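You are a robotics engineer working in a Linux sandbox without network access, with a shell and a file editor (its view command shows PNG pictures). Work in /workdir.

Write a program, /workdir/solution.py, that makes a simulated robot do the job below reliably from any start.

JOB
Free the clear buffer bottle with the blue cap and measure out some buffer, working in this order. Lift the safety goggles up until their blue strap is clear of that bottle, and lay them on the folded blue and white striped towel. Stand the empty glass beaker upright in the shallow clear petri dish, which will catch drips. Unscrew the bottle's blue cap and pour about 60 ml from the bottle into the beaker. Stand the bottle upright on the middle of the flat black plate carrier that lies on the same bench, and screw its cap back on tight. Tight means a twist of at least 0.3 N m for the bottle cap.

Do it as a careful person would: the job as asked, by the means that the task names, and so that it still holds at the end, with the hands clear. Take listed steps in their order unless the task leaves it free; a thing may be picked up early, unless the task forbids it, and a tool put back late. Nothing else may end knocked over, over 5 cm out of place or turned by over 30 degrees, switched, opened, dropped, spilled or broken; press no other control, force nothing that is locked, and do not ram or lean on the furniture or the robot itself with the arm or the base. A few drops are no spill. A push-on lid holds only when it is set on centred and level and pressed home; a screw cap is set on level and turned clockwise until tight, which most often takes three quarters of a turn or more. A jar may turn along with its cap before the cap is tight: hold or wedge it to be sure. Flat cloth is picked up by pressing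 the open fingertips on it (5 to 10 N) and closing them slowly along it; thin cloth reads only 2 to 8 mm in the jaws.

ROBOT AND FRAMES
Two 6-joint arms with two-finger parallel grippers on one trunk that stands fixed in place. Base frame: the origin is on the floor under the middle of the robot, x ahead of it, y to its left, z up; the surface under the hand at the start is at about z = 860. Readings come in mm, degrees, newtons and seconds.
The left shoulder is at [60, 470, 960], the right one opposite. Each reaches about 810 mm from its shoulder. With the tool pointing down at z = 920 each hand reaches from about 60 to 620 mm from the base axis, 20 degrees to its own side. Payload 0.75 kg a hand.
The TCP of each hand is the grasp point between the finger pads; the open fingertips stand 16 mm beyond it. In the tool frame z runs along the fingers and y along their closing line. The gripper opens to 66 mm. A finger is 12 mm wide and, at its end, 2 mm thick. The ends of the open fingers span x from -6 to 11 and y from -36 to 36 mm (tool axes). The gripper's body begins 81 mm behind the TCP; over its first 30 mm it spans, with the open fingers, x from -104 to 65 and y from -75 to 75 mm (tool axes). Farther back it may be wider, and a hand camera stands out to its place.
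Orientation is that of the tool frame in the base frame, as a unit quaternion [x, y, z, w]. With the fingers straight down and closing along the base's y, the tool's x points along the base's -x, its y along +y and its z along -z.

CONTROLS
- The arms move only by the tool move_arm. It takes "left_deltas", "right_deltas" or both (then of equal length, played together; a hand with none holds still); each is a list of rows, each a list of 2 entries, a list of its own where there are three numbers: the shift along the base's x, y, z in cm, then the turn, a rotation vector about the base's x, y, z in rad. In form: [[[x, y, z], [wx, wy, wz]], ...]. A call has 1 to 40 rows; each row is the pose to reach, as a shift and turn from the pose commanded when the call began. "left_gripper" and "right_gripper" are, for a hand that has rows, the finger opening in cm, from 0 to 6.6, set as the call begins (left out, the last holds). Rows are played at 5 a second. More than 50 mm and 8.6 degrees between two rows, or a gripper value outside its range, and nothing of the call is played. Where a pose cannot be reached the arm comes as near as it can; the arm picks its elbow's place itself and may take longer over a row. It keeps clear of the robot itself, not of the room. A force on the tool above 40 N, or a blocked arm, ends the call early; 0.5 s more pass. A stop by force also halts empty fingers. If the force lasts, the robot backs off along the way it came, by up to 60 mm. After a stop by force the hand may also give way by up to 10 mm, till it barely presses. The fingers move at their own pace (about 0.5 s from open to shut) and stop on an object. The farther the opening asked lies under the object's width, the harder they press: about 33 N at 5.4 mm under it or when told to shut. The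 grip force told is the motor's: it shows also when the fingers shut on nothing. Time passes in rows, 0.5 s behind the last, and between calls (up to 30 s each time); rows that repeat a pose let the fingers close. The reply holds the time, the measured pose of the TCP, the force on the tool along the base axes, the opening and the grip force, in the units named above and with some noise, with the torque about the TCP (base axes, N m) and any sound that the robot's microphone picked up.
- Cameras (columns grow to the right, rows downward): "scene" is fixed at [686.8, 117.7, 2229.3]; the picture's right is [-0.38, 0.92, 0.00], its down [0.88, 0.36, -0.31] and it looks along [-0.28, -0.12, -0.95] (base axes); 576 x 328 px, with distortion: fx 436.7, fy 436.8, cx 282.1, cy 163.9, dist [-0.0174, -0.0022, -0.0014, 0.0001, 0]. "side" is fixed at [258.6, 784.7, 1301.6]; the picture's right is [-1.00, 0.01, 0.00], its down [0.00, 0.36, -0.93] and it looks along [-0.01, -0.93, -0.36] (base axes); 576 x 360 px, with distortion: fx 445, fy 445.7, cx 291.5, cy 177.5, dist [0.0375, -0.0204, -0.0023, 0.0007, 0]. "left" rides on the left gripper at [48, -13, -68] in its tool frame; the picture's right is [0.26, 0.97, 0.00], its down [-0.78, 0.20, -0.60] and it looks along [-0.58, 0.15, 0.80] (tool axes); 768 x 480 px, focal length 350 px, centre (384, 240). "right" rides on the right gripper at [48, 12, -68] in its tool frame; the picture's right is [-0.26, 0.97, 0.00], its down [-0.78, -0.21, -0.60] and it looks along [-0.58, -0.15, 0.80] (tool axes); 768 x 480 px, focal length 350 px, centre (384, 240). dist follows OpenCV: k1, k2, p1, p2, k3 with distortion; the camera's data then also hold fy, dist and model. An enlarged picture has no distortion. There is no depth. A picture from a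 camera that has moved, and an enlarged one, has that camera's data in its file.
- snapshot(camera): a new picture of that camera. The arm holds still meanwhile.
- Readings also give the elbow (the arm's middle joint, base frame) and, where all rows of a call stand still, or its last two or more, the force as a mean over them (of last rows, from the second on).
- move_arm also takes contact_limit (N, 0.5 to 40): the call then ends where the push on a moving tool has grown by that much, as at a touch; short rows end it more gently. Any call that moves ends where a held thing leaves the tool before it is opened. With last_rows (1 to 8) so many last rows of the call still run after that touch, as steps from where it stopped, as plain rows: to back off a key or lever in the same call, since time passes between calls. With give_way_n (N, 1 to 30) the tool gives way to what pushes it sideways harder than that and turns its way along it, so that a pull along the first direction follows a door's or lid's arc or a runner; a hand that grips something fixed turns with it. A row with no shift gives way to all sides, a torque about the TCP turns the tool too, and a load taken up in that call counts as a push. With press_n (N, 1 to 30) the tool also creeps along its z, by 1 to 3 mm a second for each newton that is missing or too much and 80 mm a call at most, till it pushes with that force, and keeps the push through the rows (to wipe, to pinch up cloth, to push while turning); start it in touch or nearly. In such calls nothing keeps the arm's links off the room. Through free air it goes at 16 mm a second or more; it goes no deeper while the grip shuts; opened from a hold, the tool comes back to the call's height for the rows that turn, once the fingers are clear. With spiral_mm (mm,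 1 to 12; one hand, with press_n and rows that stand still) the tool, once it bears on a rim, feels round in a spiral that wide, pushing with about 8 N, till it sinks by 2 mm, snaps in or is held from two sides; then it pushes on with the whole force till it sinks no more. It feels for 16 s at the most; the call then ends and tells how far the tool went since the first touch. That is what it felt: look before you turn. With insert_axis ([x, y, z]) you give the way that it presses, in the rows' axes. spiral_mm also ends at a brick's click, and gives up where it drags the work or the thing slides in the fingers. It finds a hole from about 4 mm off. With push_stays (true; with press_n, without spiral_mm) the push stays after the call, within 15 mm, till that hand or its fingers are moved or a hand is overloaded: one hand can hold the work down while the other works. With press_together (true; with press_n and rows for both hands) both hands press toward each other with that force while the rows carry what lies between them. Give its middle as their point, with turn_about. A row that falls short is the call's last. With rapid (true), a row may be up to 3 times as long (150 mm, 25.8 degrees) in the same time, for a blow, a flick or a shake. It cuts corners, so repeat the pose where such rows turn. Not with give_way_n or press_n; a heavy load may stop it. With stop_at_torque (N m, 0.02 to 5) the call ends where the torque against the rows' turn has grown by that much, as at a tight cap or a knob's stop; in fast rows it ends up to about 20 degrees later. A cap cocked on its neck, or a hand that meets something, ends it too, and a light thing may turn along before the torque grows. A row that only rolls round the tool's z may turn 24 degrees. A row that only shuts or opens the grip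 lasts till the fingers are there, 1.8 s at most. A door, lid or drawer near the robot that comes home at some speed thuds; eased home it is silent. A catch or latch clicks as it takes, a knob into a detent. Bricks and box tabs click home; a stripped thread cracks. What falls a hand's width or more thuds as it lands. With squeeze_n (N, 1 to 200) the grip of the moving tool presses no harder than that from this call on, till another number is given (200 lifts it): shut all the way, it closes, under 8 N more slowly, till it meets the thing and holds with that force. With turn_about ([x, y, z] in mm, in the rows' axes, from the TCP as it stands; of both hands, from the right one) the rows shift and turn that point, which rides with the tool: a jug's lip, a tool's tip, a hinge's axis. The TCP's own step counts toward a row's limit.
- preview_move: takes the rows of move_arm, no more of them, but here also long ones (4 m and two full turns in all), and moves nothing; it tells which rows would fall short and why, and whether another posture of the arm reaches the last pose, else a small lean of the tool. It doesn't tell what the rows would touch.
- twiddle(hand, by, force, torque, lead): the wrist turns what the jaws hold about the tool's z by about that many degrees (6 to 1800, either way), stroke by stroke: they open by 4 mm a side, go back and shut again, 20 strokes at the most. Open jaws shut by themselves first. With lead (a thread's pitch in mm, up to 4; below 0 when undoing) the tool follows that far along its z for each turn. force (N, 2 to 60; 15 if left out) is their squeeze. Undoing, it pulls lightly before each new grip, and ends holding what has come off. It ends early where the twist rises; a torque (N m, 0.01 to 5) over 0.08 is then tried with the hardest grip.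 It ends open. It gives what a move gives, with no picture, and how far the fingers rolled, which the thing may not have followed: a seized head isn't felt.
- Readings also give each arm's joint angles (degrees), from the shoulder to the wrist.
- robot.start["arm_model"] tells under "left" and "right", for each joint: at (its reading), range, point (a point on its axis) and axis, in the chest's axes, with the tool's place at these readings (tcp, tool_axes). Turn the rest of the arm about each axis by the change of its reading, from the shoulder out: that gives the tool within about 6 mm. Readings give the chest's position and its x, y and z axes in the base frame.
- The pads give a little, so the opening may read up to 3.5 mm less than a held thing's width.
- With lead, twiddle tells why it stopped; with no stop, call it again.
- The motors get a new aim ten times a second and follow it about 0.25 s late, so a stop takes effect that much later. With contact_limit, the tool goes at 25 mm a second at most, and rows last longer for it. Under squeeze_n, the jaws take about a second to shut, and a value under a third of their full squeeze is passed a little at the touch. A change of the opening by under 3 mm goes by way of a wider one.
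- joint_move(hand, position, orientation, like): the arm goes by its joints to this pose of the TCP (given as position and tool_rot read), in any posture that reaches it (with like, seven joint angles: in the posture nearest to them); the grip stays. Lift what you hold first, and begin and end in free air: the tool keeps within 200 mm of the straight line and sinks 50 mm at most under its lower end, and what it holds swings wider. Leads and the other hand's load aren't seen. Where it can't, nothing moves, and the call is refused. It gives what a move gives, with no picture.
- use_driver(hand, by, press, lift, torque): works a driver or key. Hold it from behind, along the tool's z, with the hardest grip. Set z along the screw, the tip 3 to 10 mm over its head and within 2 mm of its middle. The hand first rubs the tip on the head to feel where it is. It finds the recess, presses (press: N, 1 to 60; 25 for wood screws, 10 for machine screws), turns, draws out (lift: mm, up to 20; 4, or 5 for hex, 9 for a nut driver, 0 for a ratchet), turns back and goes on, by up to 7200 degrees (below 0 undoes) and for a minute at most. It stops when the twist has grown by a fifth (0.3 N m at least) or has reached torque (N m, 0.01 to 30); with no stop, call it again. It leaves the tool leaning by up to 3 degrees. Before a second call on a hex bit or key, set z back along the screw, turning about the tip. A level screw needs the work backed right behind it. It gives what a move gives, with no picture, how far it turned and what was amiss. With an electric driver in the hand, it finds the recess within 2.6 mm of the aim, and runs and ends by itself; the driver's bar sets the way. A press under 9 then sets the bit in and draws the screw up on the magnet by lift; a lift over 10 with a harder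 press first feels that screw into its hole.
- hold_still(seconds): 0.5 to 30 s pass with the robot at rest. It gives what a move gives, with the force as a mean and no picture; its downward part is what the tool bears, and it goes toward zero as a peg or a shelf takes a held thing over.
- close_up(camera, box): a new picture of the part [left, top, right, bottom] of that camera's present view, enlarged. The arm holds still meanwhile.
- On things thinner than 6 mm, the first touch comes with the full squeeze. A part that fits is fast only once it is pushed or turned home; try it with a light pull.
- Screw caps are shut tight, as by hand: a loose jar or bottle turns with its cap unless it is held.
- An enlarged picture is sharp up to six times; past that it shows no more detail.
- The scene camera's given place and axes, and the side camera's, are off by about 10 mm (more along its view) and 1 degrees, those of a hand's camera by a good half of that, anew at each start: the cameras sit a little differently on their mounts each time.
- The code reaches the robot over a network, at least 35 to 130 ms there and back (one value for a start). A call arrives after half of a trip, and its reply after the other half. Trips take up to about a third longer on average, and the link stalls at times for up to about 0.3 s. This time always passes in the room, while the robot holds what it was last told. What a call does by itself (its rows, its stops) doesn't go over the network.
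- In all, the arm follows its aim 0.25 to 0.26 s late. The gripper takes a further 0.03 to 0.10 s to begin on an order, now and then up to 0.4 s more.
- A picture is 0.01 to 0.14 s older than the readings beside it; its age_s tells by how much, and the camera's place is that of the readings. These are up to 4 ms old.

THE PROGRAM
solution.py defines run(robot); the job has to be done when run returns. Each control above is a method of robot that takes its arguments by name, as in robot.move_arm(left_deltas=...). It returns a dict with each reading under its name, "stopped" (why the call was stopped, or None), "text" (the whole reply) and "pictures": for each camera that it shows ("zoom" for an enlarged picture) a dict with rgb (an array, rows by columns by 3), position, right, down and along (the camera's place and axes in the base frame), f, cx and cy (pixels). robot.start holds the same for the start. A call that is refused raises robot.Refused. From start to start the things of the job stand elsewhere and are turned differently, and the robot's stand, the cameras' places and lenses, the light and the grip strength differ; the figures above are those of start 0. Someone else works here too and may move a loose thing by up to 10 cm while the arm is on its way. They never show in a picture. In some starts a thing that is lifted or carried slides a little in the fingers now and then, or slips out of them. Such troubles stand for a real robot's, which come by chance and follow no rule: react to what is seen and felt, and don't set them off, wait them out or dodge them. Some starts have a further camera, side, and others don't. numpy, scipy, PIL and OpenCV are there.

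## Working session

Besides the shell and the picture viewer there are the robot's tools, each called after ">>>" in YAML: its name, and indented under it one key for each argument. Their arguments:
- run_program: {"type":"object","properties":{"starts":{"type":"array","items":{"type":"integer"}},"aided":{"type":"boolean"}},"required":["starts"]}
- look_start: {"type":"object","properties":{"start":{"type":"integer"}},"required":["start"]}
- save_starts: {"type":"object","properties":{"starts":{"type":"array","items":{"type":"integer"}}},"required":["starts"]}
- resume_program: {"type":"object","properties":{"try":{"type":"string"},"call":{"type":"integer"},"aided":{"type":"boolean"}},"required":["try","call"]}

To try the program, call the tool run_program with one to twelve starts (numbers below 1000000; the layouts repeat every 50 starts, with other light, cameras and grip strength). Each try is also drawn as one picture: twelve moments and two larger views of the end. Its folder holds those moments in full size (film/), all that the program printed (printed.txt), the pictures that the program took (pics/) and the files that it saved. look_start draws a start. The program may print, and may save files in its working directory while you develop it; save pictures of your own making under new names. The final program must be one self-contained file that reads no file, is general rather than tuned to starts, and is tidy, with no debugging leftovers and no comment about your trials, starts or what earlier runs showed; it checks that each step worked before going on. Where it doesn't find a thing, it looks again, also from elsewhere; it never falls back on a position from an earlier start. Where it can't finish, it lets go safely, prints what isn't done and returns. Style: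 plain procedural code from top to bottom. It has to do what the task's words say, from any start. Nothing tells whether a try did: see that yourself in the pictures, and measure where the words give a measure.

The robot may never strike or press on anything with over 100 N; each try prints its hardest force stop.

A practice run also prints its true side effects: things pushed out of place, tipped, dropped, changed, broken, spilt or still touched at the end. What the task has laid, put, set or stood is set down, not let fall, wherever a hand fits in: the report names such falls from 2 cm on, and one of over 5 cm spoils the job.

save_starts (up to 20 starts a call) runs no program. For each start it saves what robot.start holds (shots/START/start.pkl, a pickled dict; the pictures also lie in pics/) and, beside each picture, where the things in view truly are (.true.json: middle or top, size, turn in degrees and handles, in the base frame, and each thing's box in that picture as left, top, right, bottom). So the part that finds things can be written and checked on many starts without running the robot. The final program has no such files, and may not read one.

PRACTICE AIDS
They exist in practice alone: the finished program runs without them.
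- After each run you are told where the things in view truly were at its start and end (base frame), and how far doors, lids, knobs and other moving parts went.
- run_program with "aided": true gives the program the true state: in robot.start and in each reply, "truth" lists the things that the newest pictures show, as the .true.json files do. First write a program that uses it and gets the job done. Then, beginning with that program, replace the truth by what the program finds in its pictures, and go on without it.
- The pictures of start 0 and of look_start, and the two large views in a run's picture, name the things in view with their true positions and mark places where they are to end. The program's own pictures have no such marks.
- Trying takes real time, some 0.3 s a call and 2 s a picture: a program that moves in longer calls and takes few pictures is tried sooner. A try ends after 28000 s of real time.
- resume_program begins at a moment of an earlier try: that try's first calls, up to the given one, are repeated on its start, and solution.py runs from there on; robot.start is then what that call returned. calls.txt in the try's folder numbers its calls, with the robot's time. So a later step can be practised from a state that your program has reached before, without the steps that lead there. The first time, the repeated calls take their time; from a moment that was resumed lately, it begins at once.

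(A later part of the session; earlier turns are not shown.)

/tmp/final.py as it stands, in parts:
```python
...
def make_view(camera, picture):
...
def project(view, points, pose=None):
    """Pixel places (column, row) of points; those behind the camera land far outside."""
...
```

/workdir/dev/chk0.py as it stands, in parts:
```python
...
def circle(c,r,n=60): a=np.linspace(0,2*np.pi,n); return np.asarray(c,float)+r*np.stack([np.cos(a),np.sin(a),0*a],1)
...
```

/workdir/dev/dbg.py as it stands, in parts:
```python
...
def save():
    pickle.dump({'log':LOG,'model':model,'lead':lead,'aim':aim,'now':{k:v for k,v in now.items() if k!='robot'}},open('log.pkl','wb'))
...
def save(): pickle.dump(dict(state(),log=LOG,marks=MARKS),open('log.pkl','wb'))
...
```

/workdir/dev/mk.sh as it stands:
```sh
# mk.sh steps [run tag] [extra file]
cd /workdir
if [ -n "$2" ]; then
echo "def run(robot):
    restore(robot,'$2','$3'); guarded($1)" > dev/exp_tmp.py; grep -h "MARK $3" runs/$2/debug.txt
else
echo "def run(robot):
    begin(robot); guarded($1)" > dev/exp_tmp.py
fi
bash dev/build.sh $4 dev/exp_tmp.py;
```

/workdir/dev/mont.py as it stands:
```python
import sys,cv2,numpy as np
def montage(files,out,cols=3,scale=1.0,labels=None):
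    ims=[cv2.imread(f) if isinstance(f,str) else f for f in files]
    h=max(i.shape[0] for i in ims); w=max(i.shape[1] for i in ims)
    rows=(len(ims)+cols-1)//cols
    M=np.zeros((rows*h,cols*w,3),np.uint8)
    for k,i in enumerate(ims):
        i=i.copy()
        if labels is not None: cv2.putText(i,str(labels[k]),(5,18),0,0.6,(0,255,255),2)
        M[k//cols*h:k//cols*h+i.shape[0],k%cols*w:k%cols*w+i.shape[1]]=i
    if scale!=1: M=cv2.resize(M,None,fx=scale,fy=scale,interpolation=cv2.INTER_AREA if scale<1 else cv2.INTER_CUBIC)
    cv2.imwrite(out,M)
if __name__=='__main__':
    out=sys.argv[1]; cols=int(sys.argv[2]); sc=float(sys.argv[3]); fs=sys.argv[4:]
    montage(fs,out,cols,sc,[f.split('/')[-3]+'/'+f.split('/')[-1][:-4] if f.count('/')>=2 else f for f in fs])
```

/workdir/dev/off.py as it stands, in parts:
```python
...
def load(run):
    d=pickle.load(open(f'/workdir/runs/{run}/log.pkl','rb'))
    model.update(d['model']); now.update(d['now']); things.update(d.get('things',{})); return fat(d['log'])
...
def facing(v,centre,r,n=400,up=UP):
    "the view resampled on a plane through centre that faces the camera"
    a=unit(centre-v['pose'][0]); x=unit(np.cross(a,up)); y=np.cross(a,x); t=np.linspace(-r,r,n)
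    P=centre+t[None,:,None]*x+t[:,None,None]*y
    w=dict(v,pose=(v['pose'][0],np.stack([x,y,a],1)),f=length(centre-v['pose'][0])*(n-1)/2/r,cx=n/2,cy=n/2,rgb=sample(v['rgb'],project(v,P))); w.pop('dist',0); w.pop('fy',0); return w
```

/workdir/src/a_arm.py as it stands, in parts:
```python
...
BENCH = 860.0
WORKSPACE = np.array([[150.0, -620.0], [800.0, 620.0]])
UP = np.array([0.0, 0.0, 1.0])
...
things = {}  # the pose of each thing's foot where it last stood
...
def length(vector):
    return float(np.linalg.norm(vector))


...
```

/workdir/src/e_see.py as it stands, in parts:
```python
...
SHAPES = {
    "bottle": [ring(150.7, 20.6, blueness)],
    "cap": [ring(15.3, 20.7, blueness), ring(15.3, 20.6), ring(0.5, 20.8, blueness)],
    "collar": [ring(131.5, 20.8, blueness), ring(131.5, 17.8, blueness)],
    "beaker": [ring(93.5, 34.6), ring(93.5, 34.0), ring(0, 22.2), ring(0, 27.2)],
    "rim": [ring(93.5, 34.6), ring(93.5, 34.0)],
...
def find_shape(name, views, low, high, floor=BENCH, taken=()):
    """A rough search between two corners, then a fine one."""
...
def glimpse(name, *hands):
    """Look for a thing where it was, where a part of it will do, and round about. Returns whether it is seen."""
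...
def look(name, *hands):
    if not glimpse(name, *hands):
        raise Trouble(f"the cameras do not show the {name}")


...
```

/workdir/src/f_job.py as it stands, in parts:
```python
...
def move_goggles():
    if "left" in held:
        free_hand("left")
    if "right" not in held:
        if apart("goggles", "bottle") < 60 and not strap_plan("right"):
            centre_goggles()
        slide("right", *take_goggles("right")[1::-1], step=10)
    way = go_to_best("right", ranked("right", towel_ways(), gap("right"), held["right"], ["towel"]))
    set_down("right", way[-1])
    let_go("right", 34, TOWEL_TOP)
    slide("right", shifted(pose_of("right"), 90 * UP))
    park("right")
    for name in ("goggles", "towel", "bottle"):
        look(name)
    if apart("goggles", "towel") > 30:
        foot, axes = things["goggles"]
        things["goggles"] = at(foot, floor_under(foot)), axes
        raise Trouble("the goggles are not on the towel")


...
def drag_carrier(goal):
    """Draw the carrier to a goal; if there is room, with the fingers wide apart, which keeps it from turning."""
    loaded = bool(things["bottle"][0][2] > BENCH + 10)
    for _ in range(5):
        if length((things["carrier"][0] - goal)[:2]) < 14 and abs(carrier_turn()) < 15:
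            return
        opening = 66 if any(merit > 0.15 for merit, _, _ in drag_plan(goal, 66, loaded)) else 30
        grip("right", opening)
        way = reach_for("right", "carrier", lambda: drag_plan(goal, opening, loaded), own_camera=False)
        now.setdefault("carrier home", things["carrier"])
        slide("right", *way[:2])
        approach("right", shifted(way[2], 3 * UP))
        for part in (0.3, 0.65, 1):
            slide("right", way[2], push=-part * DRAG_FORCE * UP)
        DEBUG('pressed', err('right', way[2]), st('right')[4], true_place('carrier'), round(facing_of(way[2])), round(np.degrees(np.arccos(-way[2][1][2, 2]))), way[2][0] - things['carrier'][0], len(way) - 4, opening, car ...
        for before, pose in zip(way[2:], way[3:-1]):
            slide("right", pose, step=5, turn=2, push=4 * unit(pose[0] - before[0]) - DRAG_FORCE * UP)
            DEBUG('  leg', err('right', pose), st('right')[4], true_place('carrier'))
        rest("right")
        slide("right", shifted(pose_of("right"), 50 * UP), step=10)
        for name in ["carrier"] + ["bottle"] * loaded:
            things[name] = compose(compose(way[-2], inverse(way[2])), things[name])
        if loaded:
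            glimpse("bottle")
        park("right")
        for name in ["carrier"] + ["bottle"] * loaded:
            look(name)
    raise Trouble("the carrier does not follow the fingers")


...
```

```bash
cd /workdir && python3 - <<'E'
from dev.ed import Ed
e=Ed('src/f_job.py')
e.rep('''    for name in ("goggles", "towel", "bottle"):
        look(name)
    if apart''','''    glimpse("bottle")
    look("goggles")
    look("towel")
    if apart''')
e.save()
E
bash dev/mk.sh "*[s for s,_ in STEPS]"
```

```text
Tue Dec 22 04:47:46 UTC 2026
```

>>> run_program:
  starts: [200,203,205,207,210,214,216,219,221,225]
  aided: true

```text
start 200: the program ran to its end; ended at 659 s after 340 calls; force stops 0; side effects: none; picture: runs/051_start200/film.png
truly, at the start (base frame, mm): safety goggles middle [365.0, 50.0, 897.0], turned -90.0 degrees; blotting towel top [278.0, -210.0, 876.0], turned 66.0 degrees; lab beaker middle [293.0, 311.0, 907.0], turned 79.0 degrees; petri dish top [403.0, 197.0, 864.0], turned 78.0 degrees; buffer bottle middle [375.0, 50.0, 934.0], turned -90.0 degrees; bench carrier top [569.0, -106.0, 884.0], turned -94.0 degrees; bottle cap middle [375.0, 50.0, 1003.0], turned -90.0 degrees; petri dish middle [403.0, 197.0, 867.0], turned 78.0 degrees; blotting towel middle [278.0, -210.0, 868.0], turned 66.0 degrees; plate lid middle [570.0, 170.0, 872.0], turned -6.0 degrees; microplate middle [570.0, 170.0, 867.0], turned -6.0 degrees; plate carrier middle [574.0, -106.0, 875.0], turned -94.0 degrees; plate nest middle [570.0, 360.0, 872.0], turned -90.0 degrees
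truly, at the end (base frame, mm): safety goggles middle [279.0, -202.0, 914.0], turned -74.0 degrees; blotting towel top [278.0, -210.0, 876.0], turned 66.0 degrees; lab beaker middle [403.0, 195.0, 911.0], turned 71.0 degrees; petri dish top [403.0, 197.0, 864.0], turned 78.0 degrees; buffer bottle middle [560.0, -82.0, 958.0], turned -129.0 degrees; bench carrier top [561.0, -85.0, 884.0], turned -94.0 degrees
truly, parts that move: barcode scan key slides from 0 (shut) to 3 (open) mm: -0 at the start, -0 to -0 on the way, -0 at the end; dispenser wash key slides from 0 (shut) to 3 (open) mm: -0 at the start, -0 to -0 on the way, -0 at the end; bench plate reader open key slides from 0 (shut) to 3 (open) mm: -0 at the start, -0 to -0 on the way, -0 at the end; bench plate reader read key slides from 0 (shut) to 3 (open) mm: -0 at the start, -0 to -0 on the way, -0 at the end; bench plate reader tray slides from 0 (shut) to 190 (open) mm: 0 at the start, 0 to 0 on the way, 0 at the end; incubator door turns from 0 (shut) to 115 (open) degrees: 0 at the start, 0 to 0 on the way, 0 at the end
The beaker holds about 58 ml.

start 203: the program ran to its end; ended at 713 s after 375 calls; force stops 0; side effects: none; picture: runs/051_start203/film.png
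truly, at the start (base frame, mm): safety goggles middle [415.0, 100.0, 897.0], turned -90.0 degrees; blotting towel top [331.0, -142.0, 876.0], turned -63.0 degrees; lab beaker middle [336.0, 398.0, 907.0], turned 91.0 degrees; petri dish top [465.0, 401.0, 864.0], turned 111.0 degrees; buffer bottle middle [425.0, 100.0, 934.0], turned -90.0 degrees; bench carrier top [575.0, -98.0, 884.0], turned -157.0 degrees; bottle cap middle [425.0, 100.0, 1003.0], turned -90.0 degrees; petri dish middle [465.0, 401.0, 867.0], turned 111.0 degrees; teaching block middle [600.0, -560.0, 877.0], turned -82.0 degrees; blotting towel middle [331.0, -142.0, 868.0], turned -63.0 degrees; plate lid middle [620.0, 220.0, 872.0], turned -6.0 degrees
truly, at the end (base frame, mm): safety goggles middle [345.0, -129.0, 914.0], turned -111.0 degrees; blotting towel top [331.0, -142.0, 876.0], turned -63.0 degrees; lab beaker middle [470.0, 396.0, 911.0], turned 95.0 degrees; petri dish top [466.0, 401.0, 864.0], turned 110.0 degrees; buffer bottle middle [572.0, -84.0, 958.0], turned -112.0 degrees; bench carrier top [569.0, -88.0, 884.0], turned -156.0 degrees
truly, parts that move: barcode scan key slides from 0 (shut) to 3 (open) mm: -0 at the start, -0 to -0 on the way, -0 at the end; bench plate reader open key slides from 0 (shut) to 3 (open) mm: -0 at the start, -0 to -0 on the way, -0 at the end; bench plate reader read key slides from 0 (shut) to 3 (open) mm: -0 at the start, -0 to -0 on the way, -0 at the end; incubator door turns from 0 (shut) to 115 (open) degrees: 0 at the start, 0 to 0 on the way, 0 at the end; bench plate reader tray slides from 0 (shut) to 190 (open) mm: 0 at the start, 0 to 0 on the way, 0 at the end
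The beaker holds about 59 ml.

start 205: the program ran to its end; ended at 790 s after 410 calls; force stops 0; side effects: none; picture: runs/051_start205/film.png
truly, at the start (base frame, mm): safety goggles middle [365.0, 50.0, 897.0], turned -90.0 degrees; blotting towel top [343.0, -152.0, 876.0], turned 87.0 degrees; lab beaker middle [263.0, 246.0, 907.0], turned 165.0 degrees; petri dish top [384.0, 271.0, 864.0], turned 120.0 degrees; buffer bottle middle [375.0, 50.0, 934.0], turned -90.0 degrees; bench carrier top [597.0, -204.0, 884.0], turned 3.0 degrees; bottle cap middle [375.0, 50.0, 1003.0], turned -90.0 degrees; blotting towel middle [343.0, -152.0, 868.0], turned 87.0 degrees; petri dish middle [384.0, 271.0, 867.0], turned 120.0 degrees; plate lid middle [570.0, 170.0, 872.0], turned -6.0 degrees; microplate middle [570.0, 170.0, 867.0], turned -6.0 degrees; plate nest middle [570.0, 360.0, 872.0], turned -90.0 degrees; plate carrier middle [597.0, -199.0, 875.0], turned 3.0 degrees
truly, at the end (base frame, mm): safety goggles middle [344.0, -141.0, 914.0], turned -105.0 degrees; blotting towel top [343.0, -152.0, 876.0], turned 87.0 degrees; lab beaker middle [387.0, 272.0, 911.0], turned -178.0 degrees; petri dish top [384.0, 271.0, 864.0], turned 120.0 degrees; buffer bottle middle [596.0, -186.0, 958.0], turned -106.0 degrees; bench carrier top [593.0, -190.0, 884.0], turned 3.0 degrees
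truly, parts that move: barcode scan key slides from 0 (shut) to 3 (open) mm: -0 at the start, -0 to -0 on the way, -0 at the end; dispenser wash key slides from 0 (shut) to 3 (open) mm: -0 at the start, -0 to -0 on the way, -0 at the end; bench plate reader open key slides from 0 (shut) to 3 (open) mm: -0 at the start, -0 to -0 on the way, -0 at the end; bench plate reader read key slides from 0 (shut) to 3 (open) mm: -0 at the start, -0 to -0 on the way, -0 at the end; bench plate reader tray slides from 0 (shut) to 190 (open) mm: 0 at the start, 0 to 0 on the way, 0 at the end; incubator door turns from 0 (shut) to 115 (open) degrees: 0 at the start, 0 to 0 on the way, 0 at the end; dispenser fill key slides from 0 (shut) to 3 (open) mm: -0 at the start, -0 to -0 on the way, -0 at the end
pour_buffer: the bottle has slid in the fingers
The beaker holds about 58 ml.

start 207: the program ran to its end; ended at 759 s after 410 calls; force stops 0; side effects: none; picture: runs/051_start207/film.png
truly, at the start (base frame, mm): safety goggles middle [365.0, 50.0, 897.0], turned -90.0 degrees; blotting towel top [273.0, -268.0, 876.0], turned 20.0 degrees; lab beaker middle [303.0, 319.0, 907.0], turned -168.0 degrees; petri dish top [457.0, 217.0, 864.0], turned -170.0 degrees; buffer bottle middle [375.0, 50.0, 934.0], turned -90.0 degrees; bench carrier top [512.0, -244.0, 884.0], turned 153.0 degrees; bottle cap middle [375.0, 50.0, 1003.0], turned -90.0 degrees; petri dish middle [457.0, 217.0, 867.0], turned -170.0 degrees; blotting towel middle [273.0, -268.0, 868.0], turned 20.0 degrees; plate lid middle [570.0, 170.0, 872.0], turned -6.0 degrees; plate carrier middle [510.0, -248.0, 875.0], turned 153.0 degrees; microplate middle [570.0, 170.0,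 867.0], turned -6.0 degrees; plate nest middle [570.0, 360.0, 872.0], turned -90.0 degrees
truly, at the end (base frame, mm): safety goggles middle [274.0, -260.0, 914.0], turned -91.0 degrees; blotting towel top [273.0, -268.0, 876.0], turned 20.0 degrees; lab beaker middle [459.0, 217.0, 911.0], turned 172.0 degrees; petri dish top [457.0, 216.0, 864.0], turned -170.0 degrees; buffer bottle middle [506.0, -230.0, 958.0], turned -95.0 degrees; bench carrier top [507.0, -233.0, 884.0], turned 154.0 degrees
truly, parts that move: barcode scan key slides from 0 (shut) to 3 (open) mm: -0 at the start, -0 to -0 on the way, -0 at the end; dispenser wash key slides from 0 (shut) to 3 (open) mm: -0 at the start, -0 to -0 on the way, -0 at the end; bench plate reader open key slides from 0 (shut) to 3 (open) mm: -0 at the start, -0 to -0 on the way, -0 at the end; bench plate reader read key slides from 0 (shut) to 3 (open) mm: -0 at the start, -0 to -0 on the way, -0 at the end; bench plate reader tray slides from 0 (shut) to 190 (open) mm: 0 at the start, 0 to 0 on the way, 0 at the end; incubator door turns from 0 (shut) to 115 (open) degrees: 0 at the start, 0 to 0 on the way, 0 at the end
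pour_buffer: the bottle has slid in the fingers
The beaker holds about 58 ml.

start 210: the program ran to its end; ended at 675 s after 339 calls; force stops 0; side effects: none; picture: runs/051_start210/film.png
truly, at the start (base frame, mm): safety goggles middle [365.0, -50.0, 897.0], turned -90.0 degrees; blotting towel top [299.0, -309.0, 876.0], turned -92.0 degrees; lab beaker middle [296.0, 232.0, 907.0], turned 20.0 degrees; petri dish top [414.0, 167.0, 864.0], turned 168.0 degrees; buffer bottle middle [375.0, -50.0, 934.0], turned -90.0 degrees; bench carrier top [572.0, -246.0, 884.0], turned 111.0 degrees; bottle cap middle [375.0, -50.0, 1003.0], turned -90.0 degrees; petri dish middle [414.0, 167.0, 867.0], turned 168.0 degrees; blotting towel middle [299.0, -309.0, 868.0], turned -92.0 degrees; plate lid middle [570.0, 70.0, 872.0], turned -6.0 degrees; microplate middle [570.0, 70.0, 867.0], turned -6.0 degrees; plate carrier middle [567.0, -248.0, 875.0], turned 111.0 degrees; plate nest middle [570.0, 260.0, 872.0], turned -90.0 degrees
truly, at the end (base frame, mm): safety goggles middle [297.0, -300.0, 914.0], turned -80.0 degrees; blotting towel top [299.0, -309.0, 876.0], turned -92.0 degrees; lab beaker middle [413.0, 167.0, 911.0], turned 26.0 degrees; petri dish top [414.0, 167.0, 864.0], turned 169.0 degrees; buffer bottle middle [570.0, -237.0, 958.0], turned -111.0 degrees; bench carrier top [565.0, -238.0, 884.0], turned 110.0 degrees
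truly, parts that move: dispenser wash key slides from 0 (shut) to 3 (open) mm: -0 at the start, -0 to -0 on the way, -0 at the end; barcode scan key slides from 0 (shut) to 3 (open) mm: -0 at the start, -0 to -0 on the way, -0 at the end; dispenser fill key slides from 0 (shut) to 3 (open) mm: -0 at the start, -0 to -0 on the way, -0 at the end; bench plate reader open key slides from 0 (shut) to 3 (open) mm: -0 at the start, -0 to -0 on the way, -0 at the end; dispenser volume dial turns from 0 (shut) to 180 (open) degrees: 0 at the start, 0 to 0 on the way, 0 at the end; bench plate reader read key slides from 0 (shut) to 3 (open) mm: -0 at the start, -0 to -0 on the way, -0 at the end; bench plate reader tray slides from 0 (shut) to 190 (open) mm: 0 at the start, 0 to 0 on the way, 0 at the end; incubator door turns from 0 (shut) to 115 (open) degrees: 0 at the start, 0 to 0 on the way, 0 at the end
The beaker holds about 58 ml.

start 214: the program ran to its end; ended at 1061 s after 604 calls; force stops 0; side effects: none; picture: runs/051_start214/film.png
truly, at the start (base frame, mm): safety goggles middle [365.0, 0.0, 897.0], turned -90.0 degrees; blotting towel top [302.0, -199.0, 876.0], turned -12.0 degrees; lab beaker middle [248.0, 211.0, 907.0], turned -8.0 degrees; petri dish top [384.0, 286.0, 864.0], turned -80.0 degrees; buffer bottle middle [375.0, 0.0, 934.0], turned -90.0 degrees; bench carrier top [530.0, -221.0, 884.0], turned 57.0 degrees; bottle cap middle [375.0, 0.0, 1003.0], turned -90.0 degrees; blotting towel middle [302.0, -199.0, 868.0], turned -12.0 degrees; petri dish middle [384.0, 286.0, 867.0], turned -80.0 degrees; plate carrier middle [526.0, -218.0, 875.0], turned 57.0 degrees; plate lid middle [570.0, 120.0, 872.0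], turned -6.0 degrees; microplate middle [570.0, 120.0, 867.0], turned -6.0 degrees
truly, at the end (base frame, mm): safety goggles middle [299.0, -191.0, 914.0], turned -96.0 degrees; blotting towel top [302.0, -199.0, 876.0], turned -12.0 degrees; lab beaker middle [383.0, 285.0, 911.0], turned 15.0 degrees; petri dish top [385.0, 285.0, 864.0], turned -80.0 degrees; buffer bottle middle [531.0, -199.0, 958.0], turned -96.0 degrees; bench carrier top [531.0, -200.0, 884.0], turned 63.0 degrees
truly, parts that move: barcode scan key slides from 0 (shut) to 3 (open) mm: -0 at the start, -0 to -0 on the way, -0 at the end; dispenser wash key slides from 0 (shut) to 3 (open) mm: -0 at the start, -0 to -0 on the way, -0 at the end; dispenser fill key slides from 0 (shut) to 3 (open) mm: -0 at the start, -0 to -0 on the way, -0 at the end; bench plate reader open key slides from 0 (shut) to 3 (open) mm: -0 at the start, -0 to -0 on the way, -0 at the end; bench plate reader read key slides from 0 (shut) to 3 (open) mm: -0 at the start, -0 to -0 on the way, -0 at the end; bench plate reader tray slides from 0 (shut) to 190 (open) mm: 0 at the start, 0 to 0 on the way, 0 at the end; incubator door turns from 0 (shut) to 115 (open) degrees: 0 at the start, 0 to 0 on the way, 0 at the end
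prepare: not found: beaker
prepare: not found: beaker
move_beaker: the beaker does not sink into the dish
The beaker holds about 59 ml.

start 216: the program ran to its end; ended at 713 s after 354 calls; force stops 0; side effects: none; picture: runs/051_start216/film.png
truly, at the start (base frame, mm): safety goggles middle [365.0, 50.0, 897.0], turned -90.0 degrees; blotting towel top [318.0, -215.0, 876.0], turned -54.0 degrees; lab beaker middle [236.0, 312.0, 907.0], turned -111.0 degrees; petri dish top [432.0, 335.0, 864.0], turned 86.0 degrees; buffer bottle middle [375.0, 50.0, 934.0], turned -90.0 degrees; bench carrier top [522.0, -247.0, 884.0], turned 10.0 degrees; bottle cap middle [375.0, 50.0, 1003.0], turned -90.0 degrees; petri dish middle [432.0, 335.0, 867.0], turned 86.0 degrees; blotting towel middle [318.0, -215.0, 868.0], turned -54.0 degrees; teaching block middle [550.0, -610.0, 877.0], turned -82.0 degrees; plate lid middle [570.0, 170.0, 872.0], turned -6.0 degrees; microplate middle [570.0, 170.0, 867.0], turned -6.0 degrees; plate carrier middle [521.0, -242.0, 875.0], turned 10.0 degrees; bench plate reader open key middle [671.0, -278.0, 1042.0], slid to -0.0 (shut 0.0, open 3.0); plate nest middle [570.0, 360.0, 872.0], turned -90.0 degrees; incubator door middle [728.0, -527.0, 1034.0], turned to 0.0 degrees (shut 0.0, open 115.0)
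truly, at the end (base frame, mm): safety goggles middle [319.0, -209.0, 914.0], turned -102.0 degrees; blotting towel top [318.0, -215.0, 876.0], turned -54.0 degrees; lab beaker middle [435.0, 331.0, 911.0], turned -86.0 degrees; petri dish top [433.0, 334.0, 864.0], turned 85.0 degrees; buffer bottle middle [519.0, -228.0, 958.0], turned -107.0 degrees; bench carrier top [517.0, -229.0, 884.0], turned 9.0 degrees
truly, parts that move: bench plate reader open key slides from 0 (shut) to 3 (open) mm: -0 at the start, -0 to -0 on the way, -0 at the end; incubator door turns from 0 (shut) to 115 (open) degrees: 0 at the start, 0 to 0 on the way, 0 at the end; barcode scan key slides from 0 (shut) to 3 (open) mm: -0 at the start, -0 to -0 on the way, -0 at the end; dispenser wash key slides from 0 (shut) to 3 (open) mm: -0 at the start, -0 to -0 on the way, -0 at the end; bench plate reader read key slides from 0 (shut) to 3 (open) mm: -0 at the start, -0 to -0 on the way, -0 at the end; bench plate reader tray slides from 0 (shut) to 190 (open) mm: 0 at the start, 0 to 0 on the way, 0 at the end; incubator heat key slides from 0 (shut) to 3 (open) mm: -0 at the start, -0 to -0 on the way, -0 at the end; dispenser fill key slides from 0 (shut) to 3 (open) mm: -0 at the start, -0 to -0 on the way, -0 at the end
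The beaker holds about 60 ml.

start 219: the program ran to its end; ended at 711 s after 347 calls; force stops 0; side effects: none; picture: runs/051_start219/film.png
truly, at the start (base frame, mm): safety goggles middle [365.0, 50.0, 897.0], turned -90.0 degrees; blotting towel top [323.0, -230.0, 876.0], turned 2.0 degrees; lab beaker middle [282.0, 295.0, 907.0], turned 141.0 degrees; petri dish top [410.0, 216.0, 864.0], turned -95.0 degrees; buffer bottle middle [375.0, 50.0, 934.0], turned -90.0 degrees; bench carrier top [535.0, -173.0, 884.0], turned -147.0 degrees; bottle cap middle [375.0, 50.0, 1003.0], turned -90.0 degrees; petri dish middle [410.0, 216.0, 867.0], turned -95.0 degrees; blotting towel middle [323.0, -230.0, 868.0], turned 2.0 degrees; plate carrier middle [538.0, -177.0, 875.0], turned -147.0 degrees; plate lid middle [570.0, 170.0, 872.0], turned -6.0 degrees; microplate middle [570.0, 170.0, 867.0], turned -6.0 degrees; plate nest middle [570.0, 360.0, 872.0], turned -90.0 degrees
truly, at the end (base frame, mm): safety goggles middle [321.0, -222.0, 914.0], turned -77.0 degrees; blotting towel top [323.0, -230.0, 876.0], turned 2.0 degrees; lab beaker middle [413.0, 214.0, 911.0], turned 148.0 degrees; petri dish top [410.0, 216.0, 864.0], turned -95.0 degrees; buffer bottle middle [533.0, -154.0, 958.0], turned -117.0 degrees; bench carrier top [531.0, -157.0, 884.0], turned -147.0 degrees
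truly, parts that move: barcode scan key slides from 0 (shut) to 3 (open) mm: -0 at the start, -0 to -0 on the way, -0 at the end; dispenser wash key slides from 0 (shut) to 3 (open) mm: -0 at the start, -0 to -0 on the way, -0 at the end; bench plate reader open key slides from 0 (shut) to 3 (open) mm: -0 at the start, -0 to -0 on the way, -0 at the end; bench plate reader read key slides from 0 (shut) to 3 (open) mm: -0 at the start, -0 to -0 on the way, -0 at the end; bench plate reader tray slides from 0 (shut) to 190 (open) mm: 0 at the start, 0 to 0 on the way, 0 at the end; incubator door turns from 0 (shut) to 115 (open) degrees: 0 at the start, 0 to 0 on the way, 0 at the end; shaker speed dial turns from 0 (shut) to 180 (open) degrees: 0 at the start, 0 to 0 on the way, 0 at the end
The beaker holds about 58 ml.

start 221: the program ran to its end; ended at 717 s after 363 calls; force stops 0; side effects: none; picture: runs/051_start221/film.png
truly, at the start (base frame, mm): safety goggles middle [415.0, 0.0, 897.0], turned -90.0 degrees; blotting towel top [338.0, -222.0, 876.0], turned -157.0 degrees; lab beaker middle [313.0, 203.0, 907.0], turned -155.0 degrees; petri dish top [466.0, 233.0, 864.0], turned 36.0 degrees; buffer bottle middle [425.0, 0.0, 934.0], turned -90.0 degrees; bench carrier top [571.0, -264.0, 884.0], turned 102.0 degrees; bottle cap middle [425.0, 0.0, 1003.0], turned -90.0 degrees; blotting towel middle [338.0, -222.0, 868.0], turned -157.0 degrees; petri dish middle [466.0, 233.0, 867.0], turned 36.0 degrees; plate carrier middle [566.0, -265.0, 875.0], turned 102.0 degrees
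truly, at the end (base frame, mm): safety goggles middle [338.0, -212.0, 914.0], turned -100.0 degrees; blotting towel top [338.0, -222.0, 876.0], turned -157.0 degrees; lab beaker middle [465.0, 237.0, 911.0], turned -145.0 degrees; petri dish top [466.0, 233.0, 864.0], turned 36.0 degrees; buffer bottle middle [561.0, -247.0, 958.0], turned -105.0 degrees; bench carrier top [564.0, -247.0, 884.0], turned 106.0 degrees
truly, parts that move: barcode scan key slides from 0 (shut) to 3 (open) mm: -0 at the start, -0 to -0 on the way, -0 at the end; dispenser wash key slides from 0 (shut) to 3 (open) mm: -0 at the start, -0 to -0 on the way, -0 at the end; bench plate reader open key slides from 0 (shut) to 3 (open) mm: -0 at the start, -0 to -0 on the way, -0 at the end; bench plate reader read key slides from 0 (shut) to 3 (open) mm: -0 at the start, -0 to -0 on the way, -0 at the end; bench plate reader tray slides from 0 (shut) to 190 (open) mm: 0 at the start, 0 to 0 on the way, 0 at the end; incubator door turns from 0 (shut) to 115 (open) degrees: 0 at the start, 0 to 0 on the way, 0 at the end
The beaker holds about 63 ml.

start 225: the program ran to its end; ended at 699 s after 341 calls; force stops 0; side effects: none; picture: runs/051_start225/film.png
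truly, at the start (base frame, mm): safety goggles middle [365.0, 50.0, 897.0], turned -90.0 degrees; blotting towel top [268.0, -263.0, 876.0], turned -89.0 degrees; lab beaker middle [276.0, 284.0, 907.0], turned -6.0 degrees; petri dish top [430.0, 290.0, 864.0], turned -174.0 degrees; buffer bottle middle [375.0, 50.0, 934.0], turned -90.0 degrees; bench carrier top [571.0, -228.0, 884.0], turned -51.0 degrees; bottle cap middle [375.0, 50.0, 1003.0], turned -90.0 degrees; petri dish middle [430.0, 290.0, 867.0], turned -174.0 degrees; blotting towel middle [268.0, -263.0, 868.0], turned -89.0 degrees; plate lid middle [570.0, 170.0, 872.0], turned -6.0 degrees; microplate middle [570.0, 170.0, 867.0], turned -6.0 degrees; teaching block middle [550.0, -610.0, 877.0], turned -82.0 degrees; plate nest middle [570.0, 360.0, 872.0], turned -90.0 degrees; bench plate reader open key middle [671.0, -278.0, 1042.0], slid to -0.0 (shut 0.0, open 3.0); incubator door middle [728.0, -527.0, 1034.0], turned to 0.0 degrees (shut 0.0, open 115.0)
truly, at the end (base frame, mm): safety goggles middle [267.0, -255.0, 914.0], turned -88.0 degrees; blotting towel top [268.0, -263.0, 876.0], turned -89.0 degrees; lab beaker middle [430.0, 291.0, 911.0], turned 11.0 degrees; petri dish top [430.0, 290.0, 864.0], turned -174.0 degrees; buffer bottle middle [565.0, -211.0, 958.0], turned -107.0 degrees; bench carrier top [563.0, -212.0, 884.0], turned -51.0 degrees
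truly, parts that move: bench plate reader open key slides from 0 (shut) to 3 (open) mm: -0 at the start, -0 to -0 on the way, -0 at the end; incubator door turns from 0 (shut) to 115 (open) degrees: 0 at the start, 0 to 0 on the way, 0 at the end; barcode scan key slides from 0 (shut) to 3 (open) mm: -0 at the start, -0 to -0 on the way, -0 at the end; dispenser wash key slides from 0 (shut) to 3 (open) mm: -0 at the start, -0 to -0 on the way, -0 at the end; bench plate reader read key slides from 0 (shut) to 3 (open) mm: -0 at the start, -0 to -0 on the way, -0 at the end; bench plate reader tray slides from 0 (shut) to 190 (open) mm: 0 at the start, 0 to 0 on the way, 0 at the end; incubator heat key slides from 0 (shut) to 3 (open) mm: -0 at the start, -0 to -0 on the way, -0 at the end; dispenser fill key slides from 0 (shut) to 3 (open) mm: -0 at the start, -0 to -0 on the way, -0 at the end
The beaker holds about 58 ml.
```

```bash
cd /workdir && grep -a -E "locate beaker|retry|shared|take beaker|over|down|placed" runs/051_start214/debug.txt | head -32 | cut -c1-210; echo; grep -a -h -m1 "locate beaker" runs/0{45,46,47,49,51}_*/debug.txt | awk '{print $4}' | sort -n | tr '\n' ' '; for n in bottle dish carrier goggles towel; do echo; echo $n; grep -a -h -m1 "locate $n" runs/0{45,46,47,49,51}_*/debug.txt | awk '{print $4}' | sort -n | head -12| tr '\n' ' '; done
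```

```text
[60] shared [np.int64(1721), np.int64(364), np.int64(383)]
[60] locate beaker 0.53 [253.2 210.4 860. ] 0.0 ['scene', 'scene', 'scene'] true ([248.0, 211.0, 907.0], -8.0, 0)
[98] locate beaker 0.55 [253.38 210.57 860.  ] 0.0 ['scene', 'scene', 'scene', 'left', 'left', 'left'] true ([248.0, 211.0, 907.0], -8.0, 0)
[112] locate beaker 0.55 [253.38 210.57 860.  ] 0.0 ['scene', 'scene', 'scene', 'left', 'left', 'left', 'right', 'right', 'right'] true ([248.0, 211.0, 907.0], -8.0, 0)
[112] retry prepare not found: beaker 
[181] shared [np.int64(1775), np.int64(426), np.int64(440)]
[181] locate beaker 0.53 [253.28 210.4  860.  ] 0.0 ['scene', 'scene', 'scene'] true ([248.0, 211.0, 907.0], -8.0, 0)
[220] locate beaker 0.55 [253.5  210.46 860.  ] 0.0 ['scene', 'scene', 'scene', 'left', 'left', 'left'] true ([248.0, 211.0, 907.0], -8.0, 0)
[235] locate beaker 0.55 [253.5  210.46 860.  ] 0.0 ['scene', 'scene', 'scene', 'left', 'left', 'left', 'right', 'right', 'right'] true ([248.0, 211.0, 907.0], -8.0, 0)
[235] retry prepare not found: beaker 
[304] shared [np.int64(1806), np.int64(415), np.int64(432)]
[304] locate beaker 0.53 [252.52 210.83 860.  ] 0.0 ['scene', 'scene', 'scene'] true ([248.0, 211.0, 907.0], -8.0, 0)
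[337] locate beaker 0.55 [252.61 210.8  860.  ] 0.0 ['scene', 'scene', 'scene', 'left', 'left', 'left'] true ([248.0, 211.0, 907.0], -8.0, 0)
[374] over [ 0.5 -1.2  4.3  0.4 -0.3 -0.3] true-model [-5.7  2.   0.5] tilt true 4 model 0.5
[376] down [-1.7  0.2 -2.5 -0.2  0.6 -0.1] true-model [-3.6  2.7  3.3] tilt true 3 model 0.6
[392] locate beaker 0.64 [253.56 212.6  860.  ] 0.0 ['left', 'scene'] true ([248.0, 211.0, 907.0], -8.0, 0)
[400] take beaker 2.1 [-0.5  0.9 -0.9 -0.1  0.3 -0.1] true-model [-3.7 -0.7  0.5] tilt true 0 model 0.0
[411] over [ 0.9  1.7  5.5 -0.2 -0.2  0.1] true-model [-3.9  0.8 -5. ] tilt true 1 model 0.3
[413] down [ 1.5  1.4  4.7  0.  -0.6  0.2] true-model [-4.8  0.  -5. ] tilt true 0 model 0.6
[420] over [ 0.8  0.7  5.5 -0.1 -0.4  0.5] true-model [-4.3  0.6 -4.9] tilt true 0 model 0.4
[422] down [ 1.1  0.9  5.2 -0.2 -0.5 -0.2] true-model [-4.3  0.1 -4.6] tilt true 0 model 0.5
[434] retry move_beaker the beaker does not sink into the dish 
[442] locate beaker 0.74 [422.01 202.59 860.  ] 0.0 ['scene'] true ([417.0, 201.0, 907.0], 8.0, 0)
[451] locate beaker 0.62 [422.9  202.15 860.  ] 0.0 ['left', 'scene'] true ([417.0, 201.0, 907.0], 8.0, 0)
[458] take beaker 2.1 [ 0.4  2.6 -0.3  0.2 -0.1  0.1] true-model [-4.3  1.   0.5] tilt true 0 model 0.0
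[469] over [-0.9 -0.1  3.2 -0.1  0.2  0.2] true-model [-3.8  0.4  0.2] tilt true 0 model 0.2
[470] down [-0.2 -0.1  0.1  0.2 -0.2 -0.4] true-model [-4.4  0.1 -0.5] tilt true 0 model 0.3
[475] locate beaker 0.77 [389.94 283.68 864.  ] 0.0 ['left', 'scene'] true ([383.0, 285.0, 911.0], 15.0, 0)
[480] placed 0.3179616580254737 [('lab beaker', [383.0, 285.0, 911.0], 15.0, 0, [864.0, 959.0])]
[639] locate beaker 0.81 [387.24 284.91 864.  ] 0.0 ['scene'] true ([383.0, 285.0, 911.0], 15.0, 0)
[793] over [-1.3  0.1  4.6 -0.3 -0.1  0.2] true-model [-3.8  2.7  1.5] tilt true 1 model 0.3
[794] down [-0.6  0.6 -1.7 -0.  -0.  -0.3] true-model [-3.6  3.1  1.7] tilt true 1 model 0.0

0.53 0.56 0.59 0.6 0.6 0.6 0.6 0.61 0.61 0.61 0.62 0.63 0.63 0.63 0.64 0.65 0.65 0.66 0.66 0.66 0.67 0.67 0.67 0.67 0.68 0.68 0.69 0.69 0.69 0.69 0.69 0.69 0.7 0.7 0.7 0.7 0.7 0.73 0.73 0.75 0.77 0.77 0.79 0.8 0.82 0.83 0.85 0.86 0.87 0.89 
bottle
0.67 0.75 0.78 0.79 0.8 0.81 0.82 0.83 0.84 0.84 0.84 0.84 
dish
0.69 0.71 0.74 0.76 0.76 0.77 0.77 0.78 0.78 0.79 0.79 0.79 
carrier
0.77 0.77 0.77 0.77 0.78 0.78 0.78 0.78 0.78 0.79 0.8 0.8 
goggles
0.63 0.64 0.66 0.66 0.67 0.68 0.68 0.68 0.69 0.69 0.69 0.69 
towel
0.86 0.87 0.89 0.89 0.9 0.9 0.9 0.9 0.91 0.92 0.93 0.94 
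```

View /workdir/runs/051_start214/pics/000_scene.png

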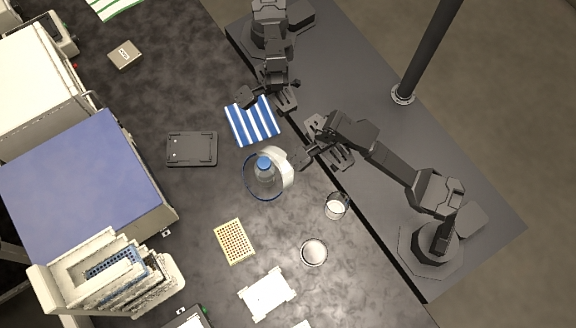

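```bash
cd /workdir && cat dev/off.py && cat runs/051_start214/pics/06[0-9]_zoom.json | head -c 700
```

```text
import sys,glob,json
sys.path.insert(0,'/workdir/dev')
for _f in sorted(glob.glob('/workdir/src/*.py'))+['/workdir/dev/dbg.py']: exec(compile(open(_f).read(),_f,'exec'))
from mont import montage
def load(run):
    d=pickle.load(open(f'/workdir/runs/{run}/log.pkl','rb'))
    model.update(d['model']); now.update(d['now']); things.update(d.get('things',{})); return fat(d['log'])
def fat(x):
    if isinstance(x,dict) and 'rgb' in x and x['rgb'].ndim<3: return dict(x,rgb=cv2.imdecode(x['rgb'],1),clear=cv2.imdecode(x['clear'],0).astype(np.float32))
    if isinstance(x,(list,tuple)): return type(x)(fat(y) for y in x)
    if isinstance(x,dict): return {k:fat(v) for k,v in x.items()}
    return x
def fix(v): v['pose']=true_camera(v,model); return v
def bgr(v,g=.7): return np.ascontiguousarray((255*(v['rgb'][...,::-1]/255.)**g).astype(np.uint8))
def draw(im,v,P,col=(0,255,0),closed=False,k=1):
    cv2.polylines(im,[np.round(((project(v,P)+.5)*k-.5)*8).astype(np.int32)],closed,col,1,cv2.LINE_AA,3)
def facing(v,centre,r,n=400,up=UP):
    "the view resampled on a plane through centre that faces the camera"
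    a=unit(centre-v['pose'][0]); x=unit(np.cross(a,up)); y=np.cross(a,x); t=np.linspace(-r,r,n)
    P=centre+t[None,:,None]*x+t[:,None,None]*y
    w=dict(v,pose=(v['pose'][0],np.stack([x,y,a],1)),f=length(centre-v['pose'][0])*(n-1)/2/r,cx=n/2,cy=n/2,rgb=sample(v['rgb'],project(v,P))); w.pop('dist',0); w.pop('fy',0); return w
{"position": [566.7, 398.3, 2225.0], "right": [-0.8252, 0.5648, 0.0], "down": [0.5291, 0.773, -0.3499], "along": [-0.1976, -0.2888, -0.9368], "f": 1101.6, "cx": 483.3, "cy": 232.1, "age_s": 0.049}{"position": [566.7, 398.3, 2225.0], "right": [-0.8252, 0.5648, 0.0], "down": [0.5291, 0.773, -0.3499], "along": [-0.1976, -0.2888, -0.9368], "f": 1045.0, "cx": 378.5, "cy": 88.1, "age_s": 0.052}{"position": [566.7, 398.3, 2225.0], "right": [-0.8252, 0.5648, 0.0], "down": [0.5291, 0.773, -0.3499], "along": [-0.1976, -0.2888, -0.9368], "f": 990.0, "cx": 273.3, "cy": -47.9, "age_s": 0.076}{"position": [566.7, 398.3, 2225.0], "right": [-0.8252, 0.5648, 0.0], "down": [0.5291, 0.773, -0.3499], "along": [
```

```bash
cd /workdir && cat > dev/v20.py <<'E'
from dev.off import *
import os
from PIL import Image
def ov(run):
    d=pickle.load(open(run+'/log.pkl','rb'))['marks']['prepare']
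    for k in('model','things','now'): globals()[k].update(d[k])
    views=[]
    for f in sorted(glob.glob(run+'/pics/*_zoom.json'))[:3]:
        p=json.load(open(f)); p['rgb']=np.array(Image.open(f[:-4]+'png').convert('RGB'))
        views.append(make_view('scene',p))
    return views
if __name__=='__main__':
  runs=sorted(r for n in sys.argv[2].split(',') for r in glob.glob('/workdir/runs/%s_*'%n))[int(sys.argv[1])::2]
  for run in runs:
    try: views=ov(run)
    except Exception as e: print(run,e); continue
    out=[]
    for name in sys.argv[3].split(','):
        riv=[things[n][0] for n in (('bottle','dish') if name=='beaker' else ())]
        a=find_shape(name,views,*WORKSPACE,BENCH,riv); b=find_shape(name,views,*WORKSPACE,BENCH,riv+[a[1]])
        near=min(things,key=lambda n:length(things[n][0]-b[1]))
        out.append('%s %.2f / %.2f (%s %d)'%(name,a[0],b[0],near,length(things[near][0]-b[1])))
    print(os.path.basename(run),' | '.join(out),flush=True)
E
(timeout 550 python3 -m dev.v20 0 045,046,047,049,051 beaker,dish,bottle > /tmp/a.txt 2>&1 & timeout 550 python3 -m dev.v20 1 045,046,047,049,051 beaker,dish,bottle > /tmp/b.txt 2>&1; wait); cat /tmp/a.txt /tmp/b.txt | sed 's/_start/ /' | sort -k4 -n
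```

```text
049 127 beaker 0.52 / 0.51 (dish 62) | dish 0.70 / 0.33 (beaker 65) | bottle 0.92 / 0.36 (bottle 236)
051 214 beaker 0.53 / 0.30 (dish 397) | dish 0.80 / 0.44 (beaker 26) | bottle 0.90 / 0.38 (goggles 98)
049 122 beaker 0.57 / 0.27 (carrier 222) | dish 0.85 / 0.47 (beaker 27) | bottle 0.85 / 0.36 (goggles 147)
047 88 beaker 0.59 / 0.24 (towel 448) | dish 0.84 / 0.37 (beaker 56) | bottle 0.90 / 0.36 (towel 48)
049 104 beaker 0.59 / 0.35 (dish 169) | dish 0.84 / 0.37 (bottle 21) | bottle 0.90 / 0.42 (dish 140)
049 185 beaker 0.59 / 0.24 (carrier 69) | dish 0.78 / 0.46 (beaker 30) | bottle 0.90 / 0.37 (towel 111)
045 64 beaker 0.60 / 0.31 (carrier 380) | dish 0.91 / 0.43 (beaker 19) | bottle 0.81 / 0.35 (towel 97)
046 64 beaker 0.60 / 0.31 (carrier 381) | dish 0.91 / 0.43 (beaker 20) | bottle 0.81 / 0.35 (towel 98)
046 71 beaker 0.61 / 0.21 (towel 78) | dish 0.86 / 0.44 (beaker 27) | bottle 0.89 / 0.35 (towel 95)
051 221 beaker 0.61 / 0.26 (dish 161) | dish 0.83 / 0.49 (beaker 15) | bottle 0.90 / 0.38 (goggles 96)
046 74 beaker 0.62 / 0.25 (dish 182) | dish 0.87 / 0.53 (beaker 25) | bottle 0.84 / 0.36 (towel 56)
047 81 beaker 0.62 / 0.30 (dish 444) | dish 0.76 / 0.39 (beaker 61) | bottle 0.86 / 0.35 (dish 122)
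049 81 beaker 0.62 / 0.30 (dish 444) | dish 0.76 / 0.39 (beaker 61) | bottle 0.86 / 0.36 (dish 122)
045 54 beaker 0.63 / 0.25 (dish 151) | dish 0.79 / 0.35 (beaker 48) | bottle 0.87 / 0.35 (towel 59)
046 54 beaker 0.63 / 0.25 (dish 151) | dish 0.79 / 0.35 (beaker 50) | bottle 0.87 / 0.35 (towel 59)
051 210 beaker 0.63 / 0.29 (dish 357) | dish 0.81 / 0.50 (goggles 1) | bottle 0.86 / 0.38 (towel 79)
045 63 beaker 0.64 / 0.34 (towel 118) | dish 0.74 / 0.42 (beaker 62) | bottle 0.84 / 0.39 (towel 65)
045 69 beaker 0.64 / 0.23 (dish 142) | dish 0.78 / 0.37 (beaker 63) | bottle 0.89 / 0.37 (towel 77)
051 203 beaker 0.64 / 0.29 (bottle 220) | dish 0.81 / 0.38 (beaker 51) | bottle 0.87 / 0.39 (towel 116)
046 66 beaker 0.66 / 0.32 (bottle 192) | dish 0.78 / 0.35 (bottle 26) | bottle 0.88 / 0.35 (towel 61)
049 138 beaker 0.66 / 0.28 (carrier 300) | dish 0.81 / 0.41 (beaker 63) | bottle 0.79 / 0.37 (towel 92)
046 68 beaker 0.67 / 0.30 (dish 171) | dish 0.81 / 0.39 (bottle 3) | bottle 0.79 / 0.38 (towel 36)
049 113 beaker 0.67 / 0.27 (dish 279) | dish 0.78 / 0.38 (beaker 63) | bottle 0.89 / 0.39 (towel 46)
045 50 beaker 0.68 / 0.24 (carrier 437) | dish 0.79 / 0.38 (bottle 41) | bottle 0.85 / 0.37 (towel 98)
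045 56 beaker 0.68 / 0.24 (carrier 408) | dish 0.79 / 0.38 (beaker 36) | bottle 0.89 / 0.38 (towel 107)
045 77 beaker 0.68 / 0.27 (carrier 352) | dish 0.84 / 0.44 (goggles 4) | bottle 0.85 / 0.41 (carrier 196)
046 52 beaker 0.68 / 0.29 (dish 340) | dish 0.83 / 0.41 (goggles 15) | bottle 0.88 / 0.36 (towel 72)
046 65 beaker 0.68 / 0.33 (towel 274) | dish 0.78 / 0.36 (beaker 40) | bottle 0.89 / 0.37 (towel 45)
047 79 beaker 0.68 / 0.29 (dish 399) | dish 0.81 / 0.35 (bottle 23) | bottle 0.89 / 0.35 (towel 53)
047 87 beaker 0.68 / 0.20 (dish 193) | dish 0.82 / 0.43 (goggles 11) | bottle 0.84 / 0.37 (towel 116)
049 101 beaker 0.68 / 0.29 (dish 358) | dish 0.83 / 0.34 (bottle 21) | bottle 0.89 / 0.37 (towel 57)
045 70 beaker 0.69 / 0.24 (beaker 349) | dish 0.79 / 0.36 (beaker 52) | bottle 0.89 / 0.38 (towel 79)
047 128 beaker 0.69 / 0.22 (beaker 283) | dish 0.87 / 0.38 (goggles 2) | bottle 0.85 / 0.36 (towel 107)
047 135 beaker 0.70 / 0.24 (goggles 206) | dish 0.79 / 0.36 (dish 460) | bottle 0.91 / 0.37 (towel 89)
049 135 beaker 0.70 / 0.26 (dish 311) | dish 0.79 / 0.36 (dish 460) | bottle 0.91 / 0.37 (towel 67)
051 200 beaker 0.70 / 0.27 (towel 509) | dish 0.70 / 0.43 (beaker 34) | bottle 0.89 / 0.37 (towel 122)
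047 75 beaker 0.71 / 0.24 (carrier 380) | dish 0.88 / 0.42 (beaker 35) | bottle 0.84 / 0.36 (towel 93)
051 216 beaker 0.72 / 0.47 (dish 59) | dish 0.72 / 0.41 (bottle 31) | bottle 0.90 / 0.37 (towel 63)
047 82 beaker 0.74 / 0.23 (dish 202) | dish 0.89 / 0.47 (goggles 3) | bottle 0.84 / 0.49 (beaker 42)
047 136 beaker 0.75 / 0.34 (carrier 254) | dish 0.81 / 0.49 (goggles 5) | bottle 0.79 / 0.36 (towel 77)
051 205 beaker 0.77 / 0.31 (dish 187) | dish 0.81 / 0.55 (beaker 15) | bottle 0.88 / 0.37 (towel 45)
051 219 beaker 0.79 / 0.22 (carrier 441) | dish 0.84 / 0.42 (goggles 11) | bottle 0.82 / 0.36 (towel 123)
051 225 beaker 0.79 / 0.29 (dish 342) | dish 0.81 / 0.52 (beaker 10) | bottle 0.85 / 0.36 (towel 70)
045 67 beaker 0.80 / 0.28 (dish 282) | dish 0.85 / 0.49 (beaker 12) | bottle 0.66 / 0.37 (towel 101)
045 109 beaker 0.82 / 0.30 (towel 281) | dish 0.84 / 0.53 (beaker 10) | bottle 0.89 / 0.36 (towel 62)
046 58 beaker 0.82 / 0.24 (dish 345) | dish 0.88 / 0.51 (beaker 14) | bottle 0.85 / 0.38 (towel 109)
049 131 beaker 0.85 / 0.27 (dish 147) | dish 0.83 / 0.58 (beaker 9) | bottle 0.89 / 0.37 (towel 24)
047 83 beaker 0.86 / 0.26 (dish 136) | dish 0.86 / 0.63 (beaker 5) | bottle 0.90 / 0.47 (carrier 327)
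051 207 beaker 0.87 / 0.26 (carrier 66) | dish 0.89 / 0.58 (beaker 10) | bottle 0.75 / 0.36 (towel 99)
046 73 beaker 0.89 / 0.27 (dish 157) | dish 0.88 / 0.61 (beaker 0) | bottle 0.89 / 0.38 (towel 44)
```

```bash
cd /workdir && grep -a -m3 "locate beaker" runs/049_start127/debug.txt runs/051_start216/debug.txt | cut -c1-200; cat > dev/v21.py <<'E'
from dev.v20 import *
ims=[]
for run in ('049_start127','051_start216','051_start214','049_start122'):
    views=ov('/workdir/runs/'+run); riv=[things[n][0] for n in ('bottle','dish')]
    a=find_shape('beaker',views,*WORKSPACE,BENCH,riv); b=find_shape('beaker',views,*WORKSPACE,BENCH,riv+[a[1]])
    print(run,a,b,things['dish'][0],views[0]['pose'][0])
    v=facing(views[2],(things['dish'][0]+things['beaker'][0])/2+40*UP,150,700); im=bgr(v)
    for f,c in ((a,(0,255,0)),(b,(0,0,255))):
        for (h,_),P in SHAPES['beaker'][1:]: 
            for p in P[::12]: cv2.circle(im,tuple(np.round(project(v,f[1]+[p.real,p.imag,h])).astype(int).tolist()),1,c,-1)
    ims.append(im)
cv2.imwrite('/tmp/m.png',np.vstack([np.hstack(ims[:2]),np.hstack(ims[2:])]))
E
python3 -m dev.v21
```

```text
runs/049_start127/debug.txt:[59] locate beaker 0.56 [294.22 346.15 860.  ] 0.0 ['scene', 'scene', 'scene'] true ([299.0, 345.0, 907.0], 60.0, 0)
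runs/049_start127/debug.txt:[142] locate beaker 0.61 [295.7  346.64 860.  ] 0.0 ['left', 'scene'] true ([299.0, 345.0, 907.0], 60.0, 0)
runs/049_start127/debug.txt:[166] locate beaker 0.71 [418.51 354.54 864.  ] 0.0 ['left', 'scene'] true ([422.0, 354.0, 911.0], 75.0, 0)
runs/051_start216/debug.txt:[60] locate beaker 0.73 [237.55 305.11 860.  ] 0.0 ['scene', 'scene', 'scene'] true ([236.0, 312.0, 907.0], -111.0, 0)
runs/051_start216/debug.txt:[141] locate beaker 0.66 [237.25 305.33 860.  ] 0.0 ['left', 'scene'] true ([236.0, 312.0, 907.0], -111.0, 0)
runs/051_start216/debug.txt:[166] locate beaker 0.74 [436.01 322.92 864.  ] 0.0 ['left', 'scene'] true ([434.0, 334.0, 911.0], -84.0, 0)
049_start127 (0.5241245627403259, array([296.48, 345.67, 860.  ]), 0.0) (0.5090792179107666, array([432.46, 295.43, 860.  ]), 0.0) [417.47 356.13 860.  ] [ 582.97 -290.07 1906.93]
051_start216 (0.7205091118812561, array([237.56, 305.45, 860.  ]), 0.0) (0.4732356369495392, array([411.69, 274.74, 860.  ]), 0.0) [435.72 328.67 860.  ] [ 179.71 -234.09 1947.56]
051_start214 (0.5291764140129089, array([252.62, 210.56, 860.  ]), 0.0) (0.2982253134250641, array([783.64, 262.28, 860.  ]), 0.0) [387.29 285.18 860.  ] [ 573.25  397.81 2222.66]
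049_start122 (0.5679436922073364, array([350.91, 167.16, 860.  ]), 0.0) (0.27239352464675903, array([ 759.67, -169.22,  860.  ]), 0.0) [492.08 100.53 860.  ] [ 601.21  306.87 1936.49]
```

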